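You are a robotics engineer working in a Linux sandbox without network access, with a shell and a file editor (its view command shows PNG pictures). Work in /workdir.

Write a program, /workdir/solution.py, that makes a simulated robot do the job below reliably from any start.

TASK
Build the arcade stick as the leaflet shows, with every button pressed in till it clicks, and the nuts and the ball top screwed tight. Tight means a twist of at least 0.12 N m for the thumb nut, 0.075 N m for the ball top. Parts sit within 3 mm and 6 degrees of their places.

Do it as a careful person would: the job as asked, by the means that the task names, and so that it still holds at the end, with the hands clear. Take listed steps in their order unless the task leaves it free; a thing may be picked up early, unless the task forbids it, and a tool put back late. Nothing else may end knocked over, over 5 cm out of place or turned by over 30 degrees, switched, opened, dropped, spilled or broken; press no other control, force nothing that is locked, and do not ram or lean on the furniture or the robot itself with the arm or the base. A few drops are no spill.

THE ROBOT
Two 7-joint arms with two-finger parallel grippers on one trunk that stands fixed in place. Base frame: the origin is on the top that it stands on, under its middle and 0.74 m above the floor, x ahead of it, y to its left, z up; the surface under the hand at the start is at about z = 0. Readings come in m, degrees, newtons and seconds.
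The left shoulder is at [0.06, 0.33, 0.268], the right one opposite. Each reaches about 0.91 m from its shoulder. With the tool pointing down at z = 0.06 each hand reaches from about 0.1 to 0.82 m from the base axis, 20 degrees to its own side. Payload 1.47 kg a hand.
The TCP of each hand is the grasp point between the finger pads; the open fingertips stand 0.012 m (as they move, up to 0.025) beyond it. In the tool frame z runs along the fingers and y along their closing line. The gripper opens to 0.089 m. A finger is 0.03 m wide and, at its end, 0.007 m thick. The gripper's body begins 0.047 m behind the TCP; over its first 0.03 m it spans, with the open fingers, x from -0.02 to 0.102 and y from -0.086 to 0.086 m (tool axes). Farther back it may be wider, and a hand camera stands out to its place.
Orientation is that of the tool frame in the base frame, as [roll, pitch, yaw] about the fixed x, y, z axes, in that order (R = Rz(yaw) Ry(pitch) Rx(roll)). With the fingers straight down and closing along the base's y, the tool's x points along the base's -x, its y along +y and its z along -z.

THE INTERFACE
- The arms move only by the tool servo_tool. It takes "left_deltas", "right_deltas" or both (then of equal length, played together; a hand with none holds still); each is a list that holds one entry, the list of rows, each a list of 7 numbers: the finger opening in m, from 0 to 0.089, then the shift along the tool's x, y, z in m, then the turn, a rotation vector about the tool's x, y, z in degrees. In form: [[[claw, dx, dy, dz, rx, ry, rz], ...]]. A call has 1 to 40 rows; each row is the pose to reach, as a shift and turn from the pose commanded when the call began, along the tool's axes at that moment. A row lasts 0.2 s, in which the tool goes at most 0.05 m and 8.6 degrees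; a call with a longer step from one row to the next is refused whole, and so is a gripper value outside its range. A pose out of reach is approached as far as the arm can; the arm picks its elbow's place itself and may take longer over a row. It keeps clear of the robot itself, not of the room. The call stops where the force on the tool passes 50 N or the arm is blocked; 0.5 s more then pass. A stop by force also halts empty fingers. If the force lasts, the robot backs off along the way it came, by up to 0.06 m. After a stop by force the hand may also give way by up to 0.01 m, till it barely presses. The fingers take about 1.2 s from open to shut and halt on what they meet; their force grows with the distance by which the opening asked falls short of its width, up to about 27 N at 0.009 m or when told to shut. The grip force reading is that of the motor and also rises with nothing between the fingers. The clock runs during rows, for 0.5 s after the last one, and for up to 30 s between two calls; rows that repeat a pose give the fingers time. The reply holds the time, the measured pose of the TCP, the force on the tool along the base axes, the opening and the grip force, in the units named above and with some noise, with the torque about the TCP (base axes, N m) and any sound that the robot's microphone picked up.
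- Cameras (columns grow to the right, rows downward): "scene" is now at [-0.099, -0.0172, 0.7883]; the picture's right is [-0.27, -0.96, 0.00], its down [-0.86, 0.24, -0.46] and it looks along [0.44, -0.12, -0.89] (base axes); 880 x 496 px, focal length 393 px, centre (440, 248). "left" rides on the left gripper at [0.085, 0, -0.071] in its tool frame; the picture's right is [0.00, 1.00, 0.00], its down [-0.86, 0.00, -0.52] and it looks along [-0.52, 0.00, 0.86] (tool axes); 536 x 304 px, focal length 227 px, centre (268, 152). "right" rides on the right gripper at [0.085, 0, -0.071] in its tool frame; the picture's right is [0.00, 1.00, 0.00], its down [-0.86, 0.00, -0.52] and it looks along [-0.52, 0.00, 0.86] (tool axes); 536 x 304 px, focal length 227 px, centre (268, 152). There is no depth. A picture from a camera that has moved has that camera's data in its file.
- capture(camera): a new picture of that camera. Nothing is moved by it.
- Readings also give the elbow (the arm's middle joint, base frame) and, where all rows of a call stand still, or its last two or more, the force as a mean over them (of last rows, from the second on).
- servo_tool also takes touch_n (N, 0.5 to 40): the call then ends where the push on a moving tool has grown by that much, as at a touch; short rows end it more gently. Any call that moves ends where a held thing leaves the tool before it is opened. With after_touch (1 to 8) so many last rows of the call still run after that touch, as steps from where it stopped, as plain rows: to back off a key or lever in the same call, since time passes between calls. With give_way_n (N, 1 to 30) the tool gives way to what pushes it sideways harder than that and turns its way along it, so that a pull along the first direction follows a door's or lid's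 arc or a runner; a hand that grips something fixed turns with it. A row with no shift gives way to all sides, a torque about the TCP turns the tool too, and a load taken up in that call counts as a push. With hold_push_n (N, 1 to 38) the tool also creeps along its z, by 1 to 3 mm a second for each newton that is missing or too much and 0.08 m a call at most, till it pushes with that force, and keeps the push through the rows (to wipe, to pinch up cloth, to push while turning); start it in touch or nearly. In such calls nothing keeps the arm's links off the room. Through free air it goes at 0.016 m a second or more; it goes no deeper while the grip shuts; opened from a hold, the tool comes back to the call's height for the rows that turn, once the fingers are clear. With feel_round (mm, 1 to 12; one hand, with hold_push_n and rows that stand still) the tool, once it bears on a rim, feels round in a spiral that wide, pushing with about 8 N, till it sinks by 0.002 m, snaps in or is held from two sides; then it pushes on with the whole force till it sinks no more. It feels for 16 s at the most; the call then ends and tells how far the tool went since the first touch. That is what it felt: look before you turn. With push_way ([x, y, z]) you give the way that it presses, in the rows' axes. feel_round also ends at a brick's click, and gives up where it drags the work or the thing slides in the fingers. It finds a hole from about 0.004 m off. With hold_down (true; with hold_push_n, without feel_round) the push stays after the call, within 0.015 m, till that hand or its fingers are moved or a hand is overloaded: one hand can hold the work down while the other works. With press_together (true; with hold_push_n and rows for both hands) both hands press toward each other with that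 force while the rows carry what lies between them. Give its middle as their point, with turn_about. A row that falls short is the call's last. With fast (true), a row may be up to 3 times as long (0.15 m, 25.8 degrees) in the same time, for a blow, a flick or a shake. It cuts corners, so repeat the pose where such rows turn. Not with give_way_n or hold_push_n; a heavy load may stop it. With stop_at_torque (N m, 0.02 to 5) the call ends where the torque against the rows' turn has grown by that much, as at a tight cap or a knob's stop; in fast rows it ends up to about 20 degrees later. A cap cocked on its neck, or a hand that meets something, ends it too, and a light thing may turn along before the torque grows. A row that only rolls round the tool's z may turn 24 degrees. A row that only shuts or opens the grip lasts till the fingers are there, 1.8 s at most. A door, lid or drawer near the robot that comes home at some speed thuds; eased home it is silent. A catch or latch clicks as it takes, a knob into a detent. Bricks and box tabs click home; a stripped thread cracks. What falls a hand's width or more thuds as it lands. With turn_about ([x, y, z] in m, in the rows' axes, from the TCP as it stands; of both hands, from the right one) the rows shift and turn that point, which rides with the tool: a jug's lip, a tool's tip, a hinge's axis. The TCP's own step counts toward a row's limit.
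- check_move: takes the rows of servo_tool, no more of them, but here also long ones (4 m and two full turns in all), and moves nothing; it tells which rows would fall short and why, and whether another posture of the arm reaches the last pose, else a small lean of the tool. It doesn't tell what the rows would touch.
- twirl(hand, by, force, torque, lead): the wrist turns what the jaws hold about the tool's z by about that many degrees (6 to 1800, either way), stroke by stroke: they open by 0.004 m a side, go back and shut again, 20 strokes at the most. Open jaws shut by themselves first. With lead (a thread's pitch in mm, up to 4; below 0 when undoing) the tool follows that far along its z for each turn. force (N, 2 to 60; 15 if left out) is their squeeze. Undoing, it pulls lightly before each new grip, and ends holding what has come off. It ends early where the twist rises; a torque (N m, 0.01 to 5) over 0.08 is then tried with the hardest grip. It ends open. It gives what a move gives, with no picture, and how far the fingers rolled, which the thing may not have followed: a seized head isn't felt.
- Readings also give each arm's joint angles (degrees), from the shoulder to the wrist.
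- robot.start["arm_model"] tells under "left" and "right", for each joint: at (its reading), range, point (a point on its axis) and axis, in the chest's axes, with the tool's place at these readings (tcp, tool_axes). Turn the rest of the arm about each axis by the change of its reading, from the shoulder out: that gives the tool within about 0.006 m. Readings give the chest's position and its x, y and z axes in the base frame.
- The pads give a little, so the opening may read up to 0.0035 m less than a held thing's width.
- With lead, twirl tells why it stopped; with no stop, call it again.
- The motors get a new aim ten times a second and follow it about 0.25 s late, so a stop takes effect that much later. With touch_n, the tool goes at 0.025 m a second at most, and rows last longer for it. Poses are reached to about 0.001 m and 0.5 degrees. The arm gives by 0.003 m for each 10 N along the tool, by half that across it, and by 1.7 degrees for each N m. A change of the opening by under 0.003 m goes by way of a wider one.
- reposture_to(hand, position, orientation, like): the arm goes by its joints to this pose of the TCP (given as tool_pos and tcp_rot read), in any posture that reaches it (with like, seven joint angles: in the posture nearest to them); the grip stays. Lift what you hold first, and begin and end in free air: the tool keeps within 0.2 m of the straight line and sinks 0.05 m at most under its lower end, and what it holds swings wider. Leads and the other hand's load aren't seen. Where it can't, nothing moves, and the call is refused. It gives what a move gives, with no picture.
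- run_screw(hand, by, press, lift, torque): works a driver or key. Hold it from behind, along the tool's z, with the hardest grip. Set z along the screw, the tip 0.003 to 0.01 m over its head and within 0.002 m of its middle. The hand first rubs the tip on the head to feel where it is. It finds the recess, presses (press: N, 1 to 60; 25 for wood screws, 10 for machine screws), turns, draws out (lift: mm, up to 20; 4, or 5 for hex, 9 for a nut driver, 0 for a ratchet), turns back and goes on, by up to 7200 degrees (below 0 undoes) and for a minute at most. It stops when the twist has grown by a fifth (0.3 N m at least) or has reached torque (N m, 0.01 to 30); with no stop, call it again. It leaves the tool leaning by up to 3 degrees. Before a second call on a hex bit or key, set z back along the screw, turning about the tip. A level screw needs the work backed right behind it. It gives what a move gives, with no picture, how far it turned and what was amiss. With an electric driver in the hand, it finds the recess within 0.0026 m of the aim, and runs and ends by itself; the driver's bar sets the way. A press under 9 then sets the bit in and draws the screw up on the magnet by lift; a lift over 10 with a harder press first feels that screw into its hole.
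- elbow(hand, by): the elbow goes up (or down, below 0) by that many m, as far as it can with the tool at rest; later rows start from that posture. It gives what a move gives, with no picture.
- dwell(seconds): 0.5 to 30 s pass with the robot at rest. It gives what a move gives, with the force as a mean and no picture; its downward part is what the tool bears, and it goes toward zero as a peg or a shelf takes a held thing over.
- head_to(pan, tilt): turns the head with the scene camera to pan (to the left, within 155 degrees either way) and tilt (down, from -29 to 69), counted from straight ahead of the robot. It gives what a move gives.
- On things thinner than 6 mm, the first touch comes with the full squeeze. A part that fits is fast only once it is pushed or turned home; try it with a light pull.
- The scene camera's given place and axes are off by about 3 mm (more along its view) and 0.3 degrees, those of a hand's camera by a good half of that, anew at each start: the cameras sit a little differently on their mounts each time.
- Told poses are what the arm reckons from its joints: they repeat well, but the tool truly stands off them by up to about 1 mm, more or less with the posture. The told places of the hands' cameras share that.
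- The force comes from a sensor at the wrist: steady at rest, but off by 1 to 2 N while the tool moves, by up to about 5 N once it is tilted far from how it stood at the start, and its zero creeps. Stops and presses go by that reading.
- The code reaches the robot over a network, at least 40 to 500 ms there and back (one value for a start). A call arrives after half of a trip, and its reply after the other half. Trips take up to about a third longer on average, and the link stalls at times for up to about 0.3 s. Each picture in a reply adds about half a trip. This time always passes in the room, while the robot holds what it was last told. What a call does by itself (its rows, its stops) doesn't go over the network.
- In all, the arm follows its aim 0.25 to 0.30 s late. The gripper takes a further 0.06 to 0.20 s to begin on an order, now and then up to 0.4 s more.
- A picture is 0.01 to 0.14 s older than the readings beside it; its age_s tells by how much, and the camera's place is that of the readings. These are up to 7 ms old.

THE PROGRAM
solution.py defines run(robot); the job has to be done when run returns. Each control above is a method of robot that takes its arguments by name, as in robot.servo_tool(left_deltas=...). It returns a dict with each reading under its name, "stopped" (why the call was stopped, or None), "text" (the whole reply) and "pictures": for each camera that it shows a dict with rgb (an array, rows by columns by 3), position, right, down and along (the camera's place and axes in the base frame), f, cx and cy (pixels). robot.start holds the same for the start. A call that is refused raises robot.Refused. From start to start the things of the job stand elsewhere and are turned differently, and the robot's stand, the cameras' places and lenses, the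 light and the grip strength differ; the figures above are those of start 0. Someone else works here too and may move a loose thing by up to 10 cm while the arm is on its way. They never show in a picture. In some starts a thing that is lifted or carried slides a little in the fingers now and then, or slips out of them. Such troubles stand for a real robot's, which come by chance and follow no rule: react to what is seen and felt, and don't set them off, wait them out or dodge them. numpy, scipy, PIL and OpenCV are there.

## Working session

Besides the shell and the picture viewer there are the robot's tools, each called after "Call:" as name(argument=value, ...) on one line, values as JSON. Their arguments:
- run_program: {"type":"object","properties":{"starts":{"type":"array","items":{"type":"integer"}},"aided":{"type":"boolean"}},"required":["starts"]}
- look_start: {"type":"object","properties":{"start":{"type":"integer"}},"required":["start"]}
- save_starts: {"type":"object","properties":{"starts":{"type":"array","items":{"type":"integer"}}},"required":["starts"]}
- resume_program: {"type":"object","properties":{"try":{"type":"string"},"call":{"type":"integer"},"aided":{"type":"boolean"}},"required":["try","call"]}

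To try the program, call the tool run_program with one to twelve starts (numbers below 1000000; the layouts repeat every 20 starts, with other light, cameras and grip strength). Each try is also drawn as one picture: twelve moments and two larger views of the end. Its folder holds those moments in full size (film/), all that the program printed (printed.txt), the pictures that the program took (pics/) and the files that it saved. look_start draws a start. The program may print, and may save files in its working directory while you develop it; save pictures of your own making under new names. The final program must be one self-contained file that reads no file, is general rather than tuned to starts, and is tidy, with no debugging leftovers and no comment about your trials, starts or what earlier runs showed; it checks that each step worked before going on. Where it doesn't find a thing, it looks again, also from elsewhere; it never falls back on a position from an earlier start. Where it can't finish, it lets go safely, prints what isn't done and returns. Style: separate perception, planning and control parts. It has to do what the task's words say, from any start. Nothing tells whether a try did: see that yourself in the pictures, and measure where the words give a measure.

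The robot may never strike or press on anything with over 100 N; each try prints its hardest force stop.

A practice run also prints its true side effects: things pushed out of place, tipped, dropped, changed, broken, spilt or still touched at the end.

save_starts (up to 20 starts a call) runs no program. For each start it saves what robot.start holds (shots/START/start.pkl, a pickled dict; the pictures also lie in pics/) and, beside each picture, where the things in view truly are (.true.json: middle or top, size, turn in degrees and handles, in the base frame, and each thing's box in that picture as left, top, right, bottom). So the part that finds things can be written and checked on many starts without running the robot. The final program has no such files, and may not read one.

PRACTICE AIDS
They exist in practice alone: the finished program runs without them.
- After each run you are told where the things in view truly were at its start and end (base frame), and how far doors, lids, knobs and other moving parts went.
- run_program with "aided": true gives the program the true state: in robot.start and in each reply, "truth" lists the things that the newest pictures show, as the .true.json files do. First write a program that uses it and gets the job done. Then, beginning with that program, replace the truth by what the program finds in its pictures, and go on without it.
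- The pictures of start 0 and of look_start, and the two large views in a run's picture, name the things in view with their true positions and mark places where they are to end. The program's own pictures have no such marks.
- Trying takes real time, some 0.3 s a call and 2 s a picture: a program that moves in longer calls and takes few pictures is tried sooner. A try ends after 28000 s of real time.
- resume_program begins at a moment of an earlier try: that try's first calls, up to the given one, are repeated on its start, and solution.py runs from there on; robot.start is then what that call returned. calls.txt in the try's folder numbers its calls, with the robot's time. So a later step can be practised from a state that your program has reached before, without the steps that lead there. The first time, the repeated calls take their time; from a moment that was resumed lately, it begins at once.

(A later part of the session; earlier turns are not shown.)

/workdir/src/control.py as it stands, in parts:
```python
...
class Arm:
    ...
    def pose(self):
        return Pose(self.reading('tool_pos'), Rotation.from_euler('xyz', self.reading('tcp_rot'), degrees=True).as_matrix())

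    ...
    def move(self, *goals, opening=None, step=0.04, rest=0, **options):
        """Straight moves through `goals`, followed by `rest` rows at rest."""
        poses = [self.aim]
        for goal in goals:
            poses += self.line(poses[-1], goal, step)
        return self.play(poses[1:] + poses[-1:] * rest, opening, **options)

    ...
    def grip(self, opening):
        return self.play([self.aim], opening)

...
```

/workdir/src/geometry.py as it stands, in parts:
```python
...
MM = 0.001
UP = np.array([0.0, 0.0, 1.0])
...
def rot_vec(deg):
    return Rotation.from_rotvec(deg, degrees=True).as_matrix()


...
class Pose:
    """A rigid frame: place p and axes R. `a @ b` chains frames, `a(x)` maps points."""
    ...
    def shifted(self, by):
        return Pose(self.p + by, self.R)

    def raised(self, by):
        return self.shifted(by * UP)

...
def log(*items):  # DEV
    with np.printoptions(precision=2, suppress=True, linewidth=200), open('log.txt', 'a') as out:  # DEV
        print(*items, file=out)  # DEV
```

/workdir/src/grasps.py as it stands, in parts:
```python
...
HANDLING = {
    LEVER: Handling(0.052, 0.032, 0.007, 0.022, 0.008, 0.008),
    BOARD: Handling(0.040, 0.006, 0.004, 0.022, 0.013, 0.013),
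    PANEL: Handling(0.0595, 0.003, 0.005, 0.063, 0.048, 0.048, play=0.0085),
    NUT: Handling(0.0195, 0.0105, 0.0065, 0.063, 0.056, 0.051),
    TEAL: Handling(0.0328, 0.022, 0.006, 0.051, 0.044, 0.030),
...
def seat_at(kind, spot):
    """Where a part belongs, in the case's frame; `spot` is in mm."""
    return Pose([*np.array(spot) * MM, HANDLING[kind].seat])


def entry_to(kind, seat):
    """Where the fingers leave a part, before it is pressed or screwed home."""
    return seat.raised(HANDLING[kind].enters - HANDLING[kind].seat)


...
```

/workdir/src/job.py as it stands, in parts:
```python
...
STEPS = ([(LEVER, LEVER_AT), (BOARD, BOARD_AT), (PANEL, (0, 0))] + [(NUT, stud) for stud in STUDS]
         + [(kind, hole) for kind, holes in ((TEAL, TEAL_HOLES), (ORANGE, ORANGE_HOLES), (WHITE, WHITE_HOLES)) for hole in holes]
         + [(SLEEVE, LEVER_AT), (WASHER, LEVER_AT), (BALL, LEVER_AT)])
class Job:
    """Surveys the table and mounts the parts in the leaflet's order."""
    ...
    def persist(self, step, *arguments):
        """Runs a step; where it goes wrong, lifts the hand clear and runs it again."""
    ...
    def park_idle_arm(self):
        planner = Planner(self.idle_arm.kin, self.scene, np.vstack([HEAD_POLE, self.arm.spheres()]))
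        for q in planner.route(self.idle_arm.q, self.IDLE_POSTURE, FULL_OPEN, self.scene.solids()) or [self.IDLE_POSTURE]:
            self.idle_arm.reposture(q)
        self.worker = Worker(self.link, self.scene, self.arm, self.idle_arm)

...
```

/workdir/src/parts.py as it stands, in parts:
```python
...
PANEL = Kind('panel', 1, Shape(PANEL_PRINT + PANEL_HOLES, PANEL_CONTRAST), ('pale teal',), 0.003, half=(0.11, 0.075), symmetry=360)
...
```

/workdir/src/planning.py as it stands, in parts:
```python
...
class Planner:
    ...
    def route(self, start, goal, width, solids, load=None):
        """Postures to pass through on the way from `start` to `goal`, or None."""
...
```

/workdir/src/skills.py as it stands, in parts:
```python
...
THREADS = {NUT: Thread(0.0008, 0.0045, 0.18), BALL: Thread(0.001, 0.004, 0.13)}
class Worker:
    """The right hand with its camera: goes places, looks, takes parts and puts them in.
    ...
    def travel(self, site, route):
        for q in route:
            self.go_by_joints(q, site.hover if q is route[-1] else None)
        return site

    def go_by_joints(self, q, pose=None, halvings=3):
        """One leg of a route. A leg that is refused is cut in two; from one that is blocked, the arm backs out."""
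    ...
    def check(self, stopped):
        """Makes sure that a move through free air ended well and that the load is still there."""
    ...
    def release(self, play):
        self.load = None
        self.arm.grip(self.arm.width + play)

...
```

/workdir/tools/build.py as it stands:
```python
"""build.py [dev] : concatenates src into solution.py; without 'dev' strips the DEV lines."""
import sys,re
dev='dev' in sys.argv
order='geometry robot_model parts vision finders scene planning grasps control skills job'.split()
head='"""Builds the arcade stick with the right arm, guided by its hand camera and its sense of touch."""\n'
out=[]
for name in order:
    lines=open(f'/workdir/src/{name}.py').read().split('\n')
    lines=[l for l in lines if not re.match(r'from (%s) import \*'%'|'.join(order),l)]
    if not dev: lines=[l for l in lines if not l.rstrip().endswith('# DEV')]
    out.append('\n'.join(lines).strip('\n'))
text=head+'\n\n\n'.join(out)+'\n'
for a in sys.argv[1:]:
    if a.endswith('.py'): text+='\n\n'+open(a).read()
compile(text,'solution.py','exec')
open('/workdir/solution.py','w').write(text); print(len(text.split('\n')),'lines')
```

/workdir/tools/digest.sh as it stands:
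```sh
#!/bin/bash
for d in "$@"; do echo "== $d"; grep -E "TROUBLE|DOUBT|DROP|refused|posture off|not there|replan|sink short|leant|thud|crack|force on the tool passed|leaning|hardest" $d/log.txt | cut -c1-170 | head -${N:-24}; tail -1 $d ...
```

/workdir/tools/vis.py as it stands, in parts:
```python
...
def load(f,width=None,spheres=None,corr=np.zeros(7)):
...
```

Call:
run_program(starts=[95,96,97,98,114])

```text
start 95: the program ran to its end; ended at 1379 s after 702 calls; force stops 0; side effects: none; picture: runs/039_start95/film.png
truly, at the start (base frame, m): encoder board middle [0.419, -0.258, 0.006], turned 86.0 degrees; lever unit middle [0.474, -0.413, 0.042], turned -40.0 degrees; control panel middle [0.198, -0.164, 0.014], turned -6.0 degrees; shaft sleeve middle [0.155, -0.317, 0.019], turned 142.0 degrees; dust washer middle [0.365, -0.075, 0.011], turned 53.0 degrees; thumb nut middle [0.432, -0.588, 0.008], turned -107.0 degrees; thumb nut middle [0.422, -0.637, 0.008], turned -21.0 degrees; thumb nut middle [0.496, -0.691, 0.008], turned -57.0 degrees; orange button middle [0.311, -0.588, 0.014], turned 167.0 degrees; orange button middle [0.396, -0.522, 0.014], turned 117.0 degrees; orange button middle [0.223, -0.728, 0.014], turned 57.0 degrees; teal button middle [0.329, -0.68, 0.014], turned 4.0 degrees; teal button middle [0.446, -0.75, 0.014], turned 39.0 degrees; teal button middle [0.485, -0.613, 0.014], turned 0.0 degrees; white button middle [0.023, -0.486, 0.014], turned 27.0 degrees; white button middle [-0.008, -0.576, 0.014], turned -98.0 degrees
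truly, at the end (base frame, m): encoder board middle [0.296, -0.419, 0.019], turned -90.0 degrees; lever unit middle [0.259, -0.322, 0.05], turned 2.0 degrees; control panel middle [0.266, -0.379, 0.05], turned -89.0 degrees; shaft sleeve middle [0.259, -0.322, 0.061], turned 40.0 degrees; dust washer middle [0.259, -0.321, 0.052], turned 38.0 degrees; thumb nut middle [0.202, -0.282, 0.059], turned -30.0 degrees; thumb nut middle [0.328, -0.281, 0.059], turned -177.0 degrees; thumb nut middle [0.329, -0.477, 0.059], turned -64.0 degrees; orange button middle [0.235, -0.457, 0.045], turned -116.0 degrees; orange button middle [0.238, -0.419, 0.045], turned 50.0 degrees; orange button middle [0.23, -0.382, 0.045], turned 20.0 degrees; teal button middle [0.273, -0.457, 0.045], turned 32.0 degrees; teal button middle [0.276, -0.419, 0.045], turned 70.0 degrees; teal button middle [0.268, -0.381, 0.045], turned 13.0 degrees; white button middle [0.316, -0.404, 0.045], turned -125.0 degrees; white button middle [0.316, -0.437, 0.045], turned -35.0 degrees
The arcade stick is built.

start 96: the program ran to its end; ended at 1123 s after 661 calls; force stops 0; side effects: none; picture: runs/039_start96/film.png
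truly, at the start (base frame, m): encoder board middle [0.417, -0.174, 0.006], turned -91.0 degrees; lever unit middle [0.492, -0.154, 0.042], turned -2.0 degrees; control panel middle [0.253, -0.026, 0.014], turned -14.0 degrees; shaft sleeve middle [0.201, -0.453, 0.019], turned -121.0 degrees; dust washer middle [0.444, -0.031, 0.011], turned 121.0 degrees; thumb nut middle [0.408, -0.434, 0.008], turned 15.0 degrees; thumb nut middle [0.426, -0.337, 0.008], turned 112.0 degrees; thumb nut middle [0.4, -0.259, 0.008], turned 109.0 degrees; thumb nut middle [0.314, -0.471, 0.008], turned -78.0 degrees; orange button middle [0.38, -0.532, 0.014], turned -171.0 degrees; orange button middle [0.14, -0.175, 0.014], turned -88.0 degrees; orange button middle [0.242, -0.622, 0.014], turned -141.0 degrees; teal button middle [0.328, -0.662, 0.014], turned 23.0 degrees; teal button middle [0.432, -0.629, 0.014], turned -94.0 degrees; teal button middle [0.473, -0.572, 0.014], turned -86.0 degrees; white button middle [0.158, -0.514, 0.014], turned -27.0 degrees
truly, at the end (base frame, m): encoder board middle [0.297, -0.319, 0.019], turned -90.0 degrees; lever unit middle [0.259, -0.222, 0.05], turned 2.0 degrees; control panel middle [0.266, -0.279, 0.05], turned -89.0 degrees; shaft sleeve middle [0.26, -0.222, 0.061], turned -164.0 degrees; dust washer middle [0.26, -0.222, 0.052], turned 92.0 degrees; thumb nut middle [0.202, -0.183, 0.059], turned 64.0 degrees; thumb nut middle [0.328, -0.181, 0.059], turned 0.0 degrees; thumb nut middle [0.205, -0.379, 0.059], turned 35.0 degrees; thumb nut middle [0.331, -0.377, 0.059], turned -172.0 degrees; orange button middle [0.236, -0.358, 0.045], turned 116.0 degrees; orange button middle [0.239, -0.32, 0.045], turned -70.0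 degrees; orange button middle [0.231, -0.282, 0.045], turned -175.0 degrees; teal button middle [0.274, -0.357, 0.045], turned 65.0 degrees; teal button middle [0.277, -0.319, 0.045], turned -48.0 degrees; teal button middle [0.269, -0.281, 0.045], turned -29.0 degrees; white button middle [0.317, -0.303, 0.045], turned -24.0 degrees
The arcade stick is built.

start 97: the program ran to its end; ended at 1195 s after 641 calls; force stops 0; side effects: none; picture: runs/039_start97/film.png
truly, at the start (base frame, m): encoder board middle [0.5, -0.068, 0.006], turned -98.0 degrees; lever unit middle [0.421, -0.123, 0.042], turned -87.0 degrees; control panel middle [0.2, 0.097, 0.014], turned -7.0 degrees; shaft sleeve middle [0.494, -0.279, 0.019], turned -22.0 degrees; dust washer middle [0.372, 0.058, 0.011], turned 122.0 degrees; thumb nut middle [0.395, 0.142, 0.008], turned -140.0 degrees; thumb nut middle [0.499, -0.21, 0.008], turned 125.0 degrees; thumb nut middle [0.357, -0.393, 0.008], turned 99.0 degrees; thumb nut middle [0.413, -0.431, 0.008], turned -43.0 degrees; orange button middle [0.094, -0.178, 0.014], turned -153.0 degrees; orange button middle [0.426, -0.351, 0.014], turned 106.0 degrees; teal button middle [0.491, -0.4, 0.014], turned 31.0 degrees; teal button middle [0.311, -0.444, 0.014], turned 28.0 degrees; teal button middle [0.331, -0.532, 0.014], turned -96.0 degrees; white button middle [0.248, -0.389, 0.014], turned 126.0 degrees; white button middle [0.311, -0.383, 0.014], turned 152.0 degrees
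truly, at the end (base frame, m): encoder board middle [0.294, -0.22, 0.019], turned -89.0 degrees; lever unit middle [0.258, -0.123, 0.05], turned -178.0 degrees; control panel middle [0.264, -0.181, 0.05], turned -89.0 degrees; shaft sleeve middle [0.258, -0.123, 0.061], turned 177.0 degrees; dust washer middle [0.258, -0.123, 0.052], turned 108.0 degrees; thumb nut middle [0.201, -0.083, 0.059], turned 113.0 degrees; thumb nut middle [0.328, -0.278, 0.059], turned 57.0 degrees; thumb nut middle [0.202, -0.279, 0.059], turned 103.0 degrees; thumb nut middle [0.327, -0.082, 0.059], turned -98.0 degrees; orange button middle [0.233, -0.259, 0.045], turned -168.0 degrees; orange button middle [0.229, -0.183, 0.045], turned 49.0 degrees; orange button middle [0.237, -0.221, 0.045], turned 155.0 degrees; teal button middle [0.275, -0.22, 0.045], turned 103.0 degrees; teal button middle [0.271, -0.258, 0.045], turned 77.0 degrees; teal button middle [0.267, -0.183, 0.045], turned -52.0 degrees; white button middle [0.314, -0.172, 0.045], turned -96.0 degrees
The arcade stick is built.

start 98: the program ran to its end; ended at 1328 s after 662 calls; force stops 0; side effects: none; picture: runs/039_start98/film.png
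truly, at the start (base frame, m): encoder board middle [0.42, -0.245, 0.006], turned 76.0 degrees; lever unit middle [0.443, -0.155, 0.042], turned -72.0 degrees; control panel middle [0.232, -0.064, 0.014], turned 5.0 degrees; shaft sleeve middle [0.321, -0.525, 0.019], turned 1.0 degrees; dust washer middle [0.442, -0.027, 0.011], turned 63.0 degrees; thumb nut middle [0.132, -0.189, 0.008], turned 8.0 degrees; thumb nut middle [0.418, -0.424, 0.008], turned 67.0 degrees; thumb nut middle [0.492, -0.356, 0.008], turned 144.0 degrees; thumb nut middle [0.106, -0.516, 0.008], turned 171.0 degrees; orange button middle [0.391, -0.352, 0.014], turned 153.0 degrees; orange button middle [0.187, -0.568, 0.014], turned 142.0 degrees; orange button middle [0.402, -0.575, 0.014], turned 9.0 degrees; teal button middle [0.04, -0.639, 0.014], turned 159.0 degrees; teal button middle [0.221, -0.455, 0.014], turned 179.0 degrees; teal button middle [0.25, -0.529, 0.014], turned 159.0 degrees; white button middle [0.365, -0.473, 0.014], turned -147.0 degrees
truly, at the end (base frame, m): encoder board middle [0.295, -0.319, 0.019], turned -90.0 degrees; lever unit middle [0.259, -0.222, 0.05], turned -88.0 degrees; control panel middle [0.265, -0.279, 0.05], turned -89.0 degrees; shaft sleeve middle [0.258, -0.222, 0.061], turned -148.0 degrees; dust washer middle [0.258, -0.222, 0.052], turned 47.0 degrees; thumb nut middle [0.201, -0.182, 0.059], turned 40.0 degrees; thumb nut middle [0.329, -0.377, 0.059], turned 46.0 degrees; thumb nut middle [0.327, -0.181, 0.059], turned -11.0 degrees; thumb nut middle [0.203, -0.378, 0.059], turned 168.0 degrees; orange button middle [0.234, -0.358, 0.045], turned 62.0 degrees; orange button middle [0.238, -0.32, 0.045], turned 128.0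 degrees; orange button middle [0.229, -0.282, 0.045], turned -69.0 degrees; teal button middle [0.267, -0.281, 0.045], turned -124.0 degrees; teal button middle [0.272, -0.357, 0.045], turned -165.0 degrees; teal button middle [0.276, -0.319, 0.045], turned -145.0 degrees; white button middle [0.315, -0.271, 0.045], turned -39.0 degrees
The arcade stick is built.

start 114: the program ran to its end; ended at 1271 s after 651 calls; force stops 0; side effects: none; picture: runs/039_start114/film.png
truly, at the start (base frame, m): encoder board middle [0.413, -0.067, 0.006], turned 71.0 degrees; lever unit middle [0.405, 0.028, 0.042], turned -70.0 degrees; control panel middle [0.247, 0.196, 0.014], turned 0.0 degrees; shaft sleeve middle [0.299, 0.078, 0.019], turned 169.0 degrees; dust washer middle [0.496, 0.118, 0.011], turned 99.0 degrees; thumb nut middle [0.285, -0.278, 0.008], turned 75.0 degrees; thumb nut middle [0.218, -0.435, 0.008], turned 92.0 degrees; thumb nut middle [0.271, -0.39, 0.008], turned -69.0 degrees; thumb nut middle [0.257, -0.222, 0.008], turned 45.0 degrees; orange button middle [0.511, -0.375, 0.014], turned 10.0 degrees; orange button middle [0.474, -0.207, 0.014], turned -105.0 degrees; teal button middle [0.373, -0.415, 0.014], turned 14.0 degrees; teal button middle [0.269, -0.324, 0.014], turned 8.0 degrees; white button middle [0.425, -0.314, 0.014], turned 88.0 degrees; white button middle [0.478, -0.319, 0.014], turned -103.0 degrees; ball top middle [0.399, -0.171, 0.016], turned 152.0 degrees
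truly, at the end (base frame, m): encoder board middle [0.293, -0.122, 0.019], turned -91.0 degrees; lever unit middle [0.258, -0.023, 0.05], turned -89.0 degrees; control panel middle [0.264, -0.08, 0.05], turned -90.0 degrees; shaft sleeve middle [0.258, -0.023, 0.061], turned -114.0 degrees; dust washer middle [0.258, -0.023, 0.052], turned 130.0 degrees; thumb nut middle [0.327, 0.016, 0.059], turned 24.0 degrees; thumb nut middle [0.199, -0.178, 0.059], turned 92.0 degrees; thumb nut middle [0.325, -0.18, 0.059], turned -127.0 degrees; thumb nut middle [0.201, 0.018, 0.059], turned 117.0 degrees; orange button middle [0.231, -0.158, 0.045], turned 134.0 degrees; orange button middle [0.228, -0.082, 0.045], turned -20.0 degrees; orange button middle [0.235, -0.12, 0.045], turned -88.0 degrees; teal button middle [0.273, -0.12, 0.045], turned 86.0 degrees; teal button middle [0.269, -0.158, 0.045], turned 80.0 degrees; teal button middle [0.266, -0.082, 0.045], turned 107.0 degrees; white button middle [0.313, -0.139, 0.045], turned 117.0 degrees
The arcade stick is built.
```

```bash
cd /workdir && cp -r src backup/src_1030; tools/digest.sh runs/039* | grep -v "approach"; for d in runs/039*; do echo == $d; grep -A16 "STEP panel" $d/log.txt | grep -vE "picture|hover|held0" | cut -c1-140; grep -E "dab|shaft \[" $d/log.txt | cut -c1-100; done
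```

```text
== runs/039_start114
The arcade stick is built.
== runs/039_start95
   not there
   refused [-122.    9.   94.  136.    5.   60. -111.] [-107.  -11.   73.  129.   10.   59. -108.]
   posture off [-18.1 -21.8  15.7 156.5   8.2  44.8 -24.3] [  6. -27.   2. 157.  44.  19. -40.]
TROUBLE the thumb nut slipped out of the fingers 234
   refused [ 27. -25.   0. 151.  76.  -9. -82.] [ 53. -34. -18. 154. 116. -34. -85.]
   refused [-10. -36. -23. 158.  70.  -6. -99.] [  22.  -39.  -34.  155.  111.  -35. -118.]
   refused [ 71.  14. -95. 128.  11.  63. -96.] [ 38. -26. -62. 148.  -7.  70. -56.]
The arcade stick is built.
== runs/039_start96
   refused [  66.   -1.  -76.  150.   97.   -2. -135.] [  77.  -22.  -62.  151.  122.  -33. -133.]
   refused [  66.  -36.  -26.  158.   67.   -7. -100.] [  69.  -38.  -35.  155.  111.  -35. -125.]
   refused [  64.   -5.  -73.  148.   90.   -4. -136.] [  65.  -24.  -61.  150.  119.  -34. -139.]
   refused [ 100.   29. -111.  143.   34.   54. -140.] [  73.    4.  -75.  132.   17.   61. -148.]
The arcade stick is built.
== runs/039_start97
   not there
The arcade stick is built.
== runs/039_start98
   refused [ 28. -22. -26. 145.  71.  -8. -95.] [  56.  -32.  -34.  149.  112.  -36. -100.]
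   refused [  79.   17. -100.  141.   20.   63. -138.] [  67.   -3.  -83.  132.   -0.   69. -144.]
The arcade stick is built.
== runs/039_start114
STEP panel (0, 0) 73 131.3
 approach panel [244.79 195.03  12.  ]  30 3.6 0.0595 0.0085
   seen [245.49 195.09  12.  ] -0.1 1.31 
   grip 0.0596 [-0.07 -0.25 -0.31]
   case [262.65 -80.71] -89.85 0.51 0.38
   held [-1.17 -1.15 -0.69] [261.72 -82.16 129.91] -89.8 lean 0.1 0.83 0.55 
     # 89 servo_tool 159.7 ['stopped in row 5 touch'] [-0.3 -0.7 -1.1]
   left 13.9 [0.36 0.16] 
   sits panel [0.58 0.01 0.  ] 0.92 0.65
   sits panel [0. 0. 0.] 0.92 0.65
STEP thumb nut [-98  63] 95 167.9
   shaft [ 0.3  -0.11  0.  ] 0.55
   dab [0. 0. 0.] 25.9 [-0.13 -0.3 ] 
   dab [1. 0. 0.] 26.0 [ 0.87 -0.6 ] 
   dab [0.5  0.87 0.  ] 28.1 [1.47 1.6 ] 
   dab [-0.5   0.87  0.  ] 26.2 [-0.03  0.8 ] 
   dab [-1.  0.  0.] -0.2 [-1.03 -0.2 ] 
== runs/039_start95
STEP panel (0, 0) 77 138.7
 approach panel [ 198.81 -164.41   12.  ]  30 4.6 0.0595 0.0085
   seen [ 198.7  -164.72   12.  ] -0.0 1.35 
   grip 0.0601 [-0.26  0.17  0.19]
   case [ 265.47 -379.5 ] -90.04 0.53 0.36
   refused [-122.    9.   94.  136.    5.   60. -111.] [-107.  -11.   73.  129.   10.   59. -108.]
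   held [-0.67  0.96 -0.39] [ 266.27 -379.83  129.9 ] -90.4 lean 0.0 0.74 0.54 
   left 0.4 [ 0.63 -0.67] 
   sits panel [0.47 0.04 0.  ] 0.9 0.65
   sits panel [0.01 0.   0.  ] 0.89 0.65
STEP thumb nut [-98  63] 102 178.6
   shaft [-0.91  0.27  0.  ] 0.59
   dab [0. 0. 0.] -0.1 [-0.4  -1.06] 
== runs/039_start96
STEP panel (0, 0) 73 113.2
 approach panel [253.82 -26.21  12.  ]  30 2.5 0.0595 0.0085
   seen [253.74 -26.56  12.  ] 0.0 1.35 
   grip 0.0601 [-0.2  -0.12  0.59]
   case [ 264.94 -279.51] -90.24 0.59 0.38
   held [-0.88  0.12  0.97] [ 265.37 -278.57  128.87] -90.9 lean 0.3 0.86 0.55 
     # 89 servo_tool 134.2 ['stopped in row 5 touch'] [-0.2 -0.9 -1.6]
   left 13.3 [ 0.48 -0.35] 
   sits panel [ 0.69 -0.37  0.  ] 0.9 0.65
   sits panel [-0.03 -0.01  0.  ] 0.9 0.65
STEP thumb nut [-98  63] 95 141.8
   shaft [-0.16 -0.25  0.  ] 0.56
   dab [0. 0. 0.] 0.1 [ 0.18 -0.31] 
== runs/039_start97
STEP panel (0, 0) 76 133.5
 approach panel [199.09  96.76  12.  ]  30 2.0 0.0595 0.0085
   seen [198.98  96.73  12.  ] -0.0 1.39 
   grip 0.06 [0.57 0.36 0.49]
   case [ 263.93 -180.25] -89.83 0.57 0.38
   held [-1.98 -0.8   0.03] [ 264.02 -181.04  129.39] -90.1 lean 0.1 0.85 0.56 
   left -1.0 [-0.29 -0.73] 
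   sits panel [ 0.45 -0.63  0.  ] 0.91 0.64
   sits panel [-0.01  0.    0.  ] 0.91 0.64
STEP thumb nut [-98  63] 97 163.4
 approach thumb nut [ 411.78 -431.29    0.  ]  0 1.6 0.0195 0.014
   shaft [-0.57 -0.3   0.  ] 0.59
   dab [0. 0. 0.] -0.3 [-0.17 -0.75] 
== runs/039_start98
STEP panel (0, 0) 72 134.0
 approach panel [231.68 -63.75  12.  ]  30 4.0 0.0595 0.0085
   seen [232.03 -63.89  12.  ] -0.0 1.37 
   grip 0.06 [ 0.05 -0.4   0.59]
   case [ 264.43 -279.28] -90.0 0.56 0.37
   held [-0.15 -0.75 -0.09] [ 263.97 -279.86  130.08] -90.3 lean 0.1 0.83 0.55 
     # 88 servo_tool 162.8 ['stopped in row 7 touch'] [-0.2 -0.3 -2. ]
   left 0.3 [ 0.06 -0.13] 
   sits panel [ 0.22 -0.07  0.  ] 0.9 0.63
   sits panel [-0.   -0.01  0.  ] 0.9 0.63
STEP thumb nut [-98  63] 93 169.0
   shaft [-0.01  0.25  0.  ] 0.6
   dab [0. 0. 0.] -0.3 [-0.72 -0.42] 
```

View /workdir/runs/039_start114/film.png

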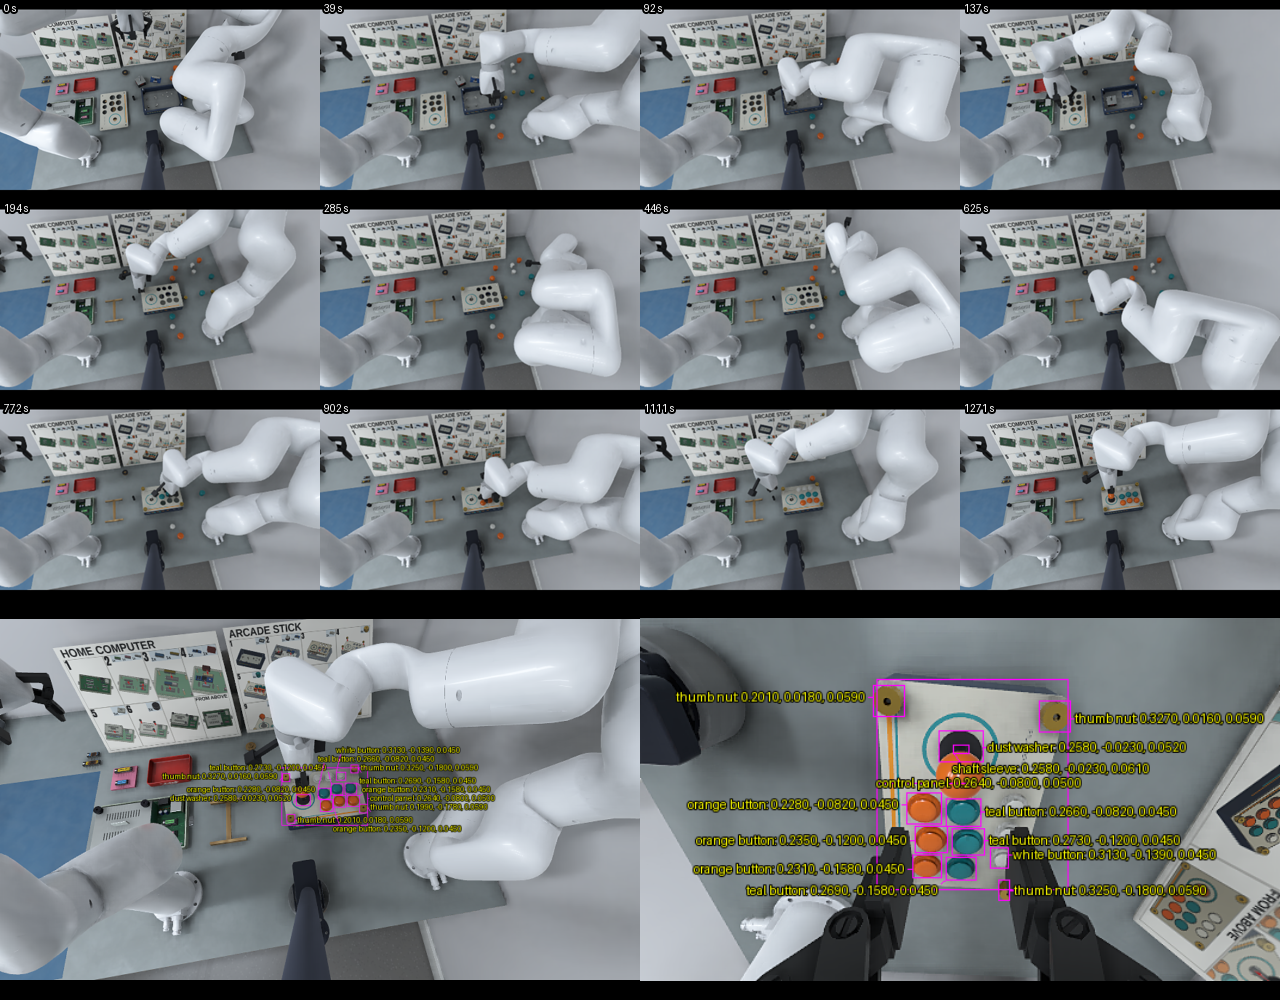

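```bash
cd /workdir && cat exp/lift.py; grep -h "TROUBLE.*slipped" runs/0{31,34,35,38,39}*/log.txt | sort | uniq -c; nproc; uptime; cat tools/story.sh
```

```text
TIME_CAP=2700; Job.PATIENCE=330.
def run(robot):
    job=Job(robot); job.park_idle_arm(); job.persist(job.survey); w=job.worker; arm=job.arm; sc=job.scene
    rng=np.random.default_rng(int(abs(sc.case.p[1]+sc.loose[3].pose.p[0])*10000)+SEED); armed=[False]; original=Worker.rise_to
    def rise_to(self,height,way_up=UP):
        if armed[0] and self.load is not None:
            armed[0]=False; kind=self.load.kind; h=rng.uniform(.45,1)*(height-arm.aim.p[2]); shut=arm.opening
            top=arm.aim.shifted(h*way_up); arm.move(top,step=.025)
            a=rng.uniform(0,6.28); lean=rng.uniform(0,5 if kind is PANEL else 14)
            arm.move(Pose(top.p,rot_vec(lean*np.array([np.cos(a),np.sin(a),0]))@top.R))
            arm.move(arm.aim.raised(.012),step=.004,opening=arm.width+.006); arm.grip(shut); arm.move(top.raised(.012))
            log('DROPPED',kind.name,top.p/MM,round(lean))
            self.check(None)
        return original(self,height,way_up)
    Worker.rise_to=rise_to; Worker.screw=lambda self,kind,pose,stroke:(self.release(.009))
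    for k,(kind,spot) in enumerate(STEPS):
        log('STEP',kind.name,spot,job.link.calls,job.link.reply['time']); armed[0]=k in DROP
        seat=seat_at(kind,spot)
        if kind in THREADS: seat=entry_to(kind,seat); HANDLING[kind].seat=HANDLING[kind].enters
        try: job.persist(job.mount,kind,seat)
        except (Trouble,robot.Refused) as e:
            log('GAVE UP',kind.name,e); print('gave up',kind.name,e)
            if kind is PANEL: return
            if w.load: w.release(.01)
            w.rise_to(.17); w.lost_at=None
            sc.mounted.append((kind,seat))
SEED=0; DROP=[0,1,2,3,5,7,11,13,15,16,17,18]
      1 TROUBLE the dust washer slipped out of the fingers 630
      1 TROUBLE the encoder board slipped out of the fingers 74
      1 TROUBLE the encoder board slipped out of the fingers 87
      1 TROUBLE the orange button slipped out of the fingers 378
      1 TROUBLE the panel slipped out of the fingers 137
      1 TROUBLE the panel slipped out of the fingers 85
      1 TROUBLE the thumb nut slipped out of the fingers 106
      1 TROUBLE the thumb nut slipped out of the fingers 234
      1 TROUBLE the thumb nut slipped out of the fingers 278
2
 10:28:20 up 16:33,  0 users,  load average: 0.00, 0.08, 0.17
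#!/bin/bash
# story.sh RUN from-line count : log without picture lines
awk -v a=$2 'NR>=a' /workdir/runs/$1/log.txt | grep -vE "^  picture|   case |held0|stopped in row [0-9]+ touch" | sed -E 's/np.float64\(([^)]*)\)/\1/g; s/  +/ /g' | cut -c1-${W:-150} | head -${3:-40}
```

```bash
cd /workdir && cat > exp/drops.py <<'EOF'
TIME_CAP=2100; Job.PATIENCE=300.
def run(robot):
    job=Job(robot); job.park_idle_arm(); job.persist(job.survey); w=job.worker; arm=job.arm; sc=job.scene
    rng=np.random.default_rng(int(abs(sc.case.p[1]+sc.loose[3].pose.p[0])*10000)+SEED); armed=[None]; original=Worker.rise_to; travel=Worker.travel
    def let_go(self,top):
        kind=self.load.kind; shut=arm.opening; a=rng.uniform(0,6.28); lean=rng.uniform(0,5 if kind is PANEL else 14)
        arm.move(Pose(top.p,rot_vec(lean*np.array([np.cos(a),np.sin(a),0]))@top.R))
        arm.move(arm.aim.raised(.012),step=.004,opening=arm.width+.006); arm.grip(shut); arm.move(top.raised(.012))
        log('DROPPED',kind.name,armed[0],top.p/MM,round(lean)); armed[0]=None
        self.check(None)
    def rise_to(self,height,way_up=UP):
        if armed[0]=='lift' and self.load is not None:
            top=arm.aim.shifted(rng.uniform(.45,1)*(height-arm.aim.p[2])*way_up); arm.move(top,step=.025); let_go(self,top)
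        return original(self,height,way_up)
    def travel2(self,site,route):
        if armed[0]=='travel' and self.load is not None:
            for q in route[:-1]: self.go_by_joints(q)
            self.go_by_joints(arm.q+(route[-1]-arm.q)*rng.uniform(.2,1)); let_go(self,arm.aim)
        return travel(self,site,route)
    Worker.rise_to=rise_to; Worker.travel=travel2; Worker.screw=lambda self,kind,pose,stroke:(self.release(.009))
    for k,(kind,spot) in enumerate(STEPS):
        log('STEP',kind.name,spot,job.link.calls,job.link.reply['time']); armed[0]=rng.choice(['lift','travel']) if k in DROP else None
        seat=seat_at(kind,spot)
        if kind in THREADS: seat=entry_to(kind,seat); HANDLING[kind].seat=HANDLING[kind].enters
        try: job.persist(job.mount,kind,seat)
        except (Trouble,robot.Refused) as e:
            log('GAVE UP',kind.name,e); print('gave up',kind.name,e)
            if kind is PANEL: return
            if w.load: w.release(.01)
            w.rise_to(.17); w.lost_at=None
            sc.mounted.append((kind,seat))
SEED=0; DROP=[0,1,2,3,6,7,11,13,16,17,18]
EOF
sed -i "/if 'slipped' not in str(trouble): print/d" src/job.py; python3 tools/build.py dev exp/drops.py
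```

```text
2518 lines
```

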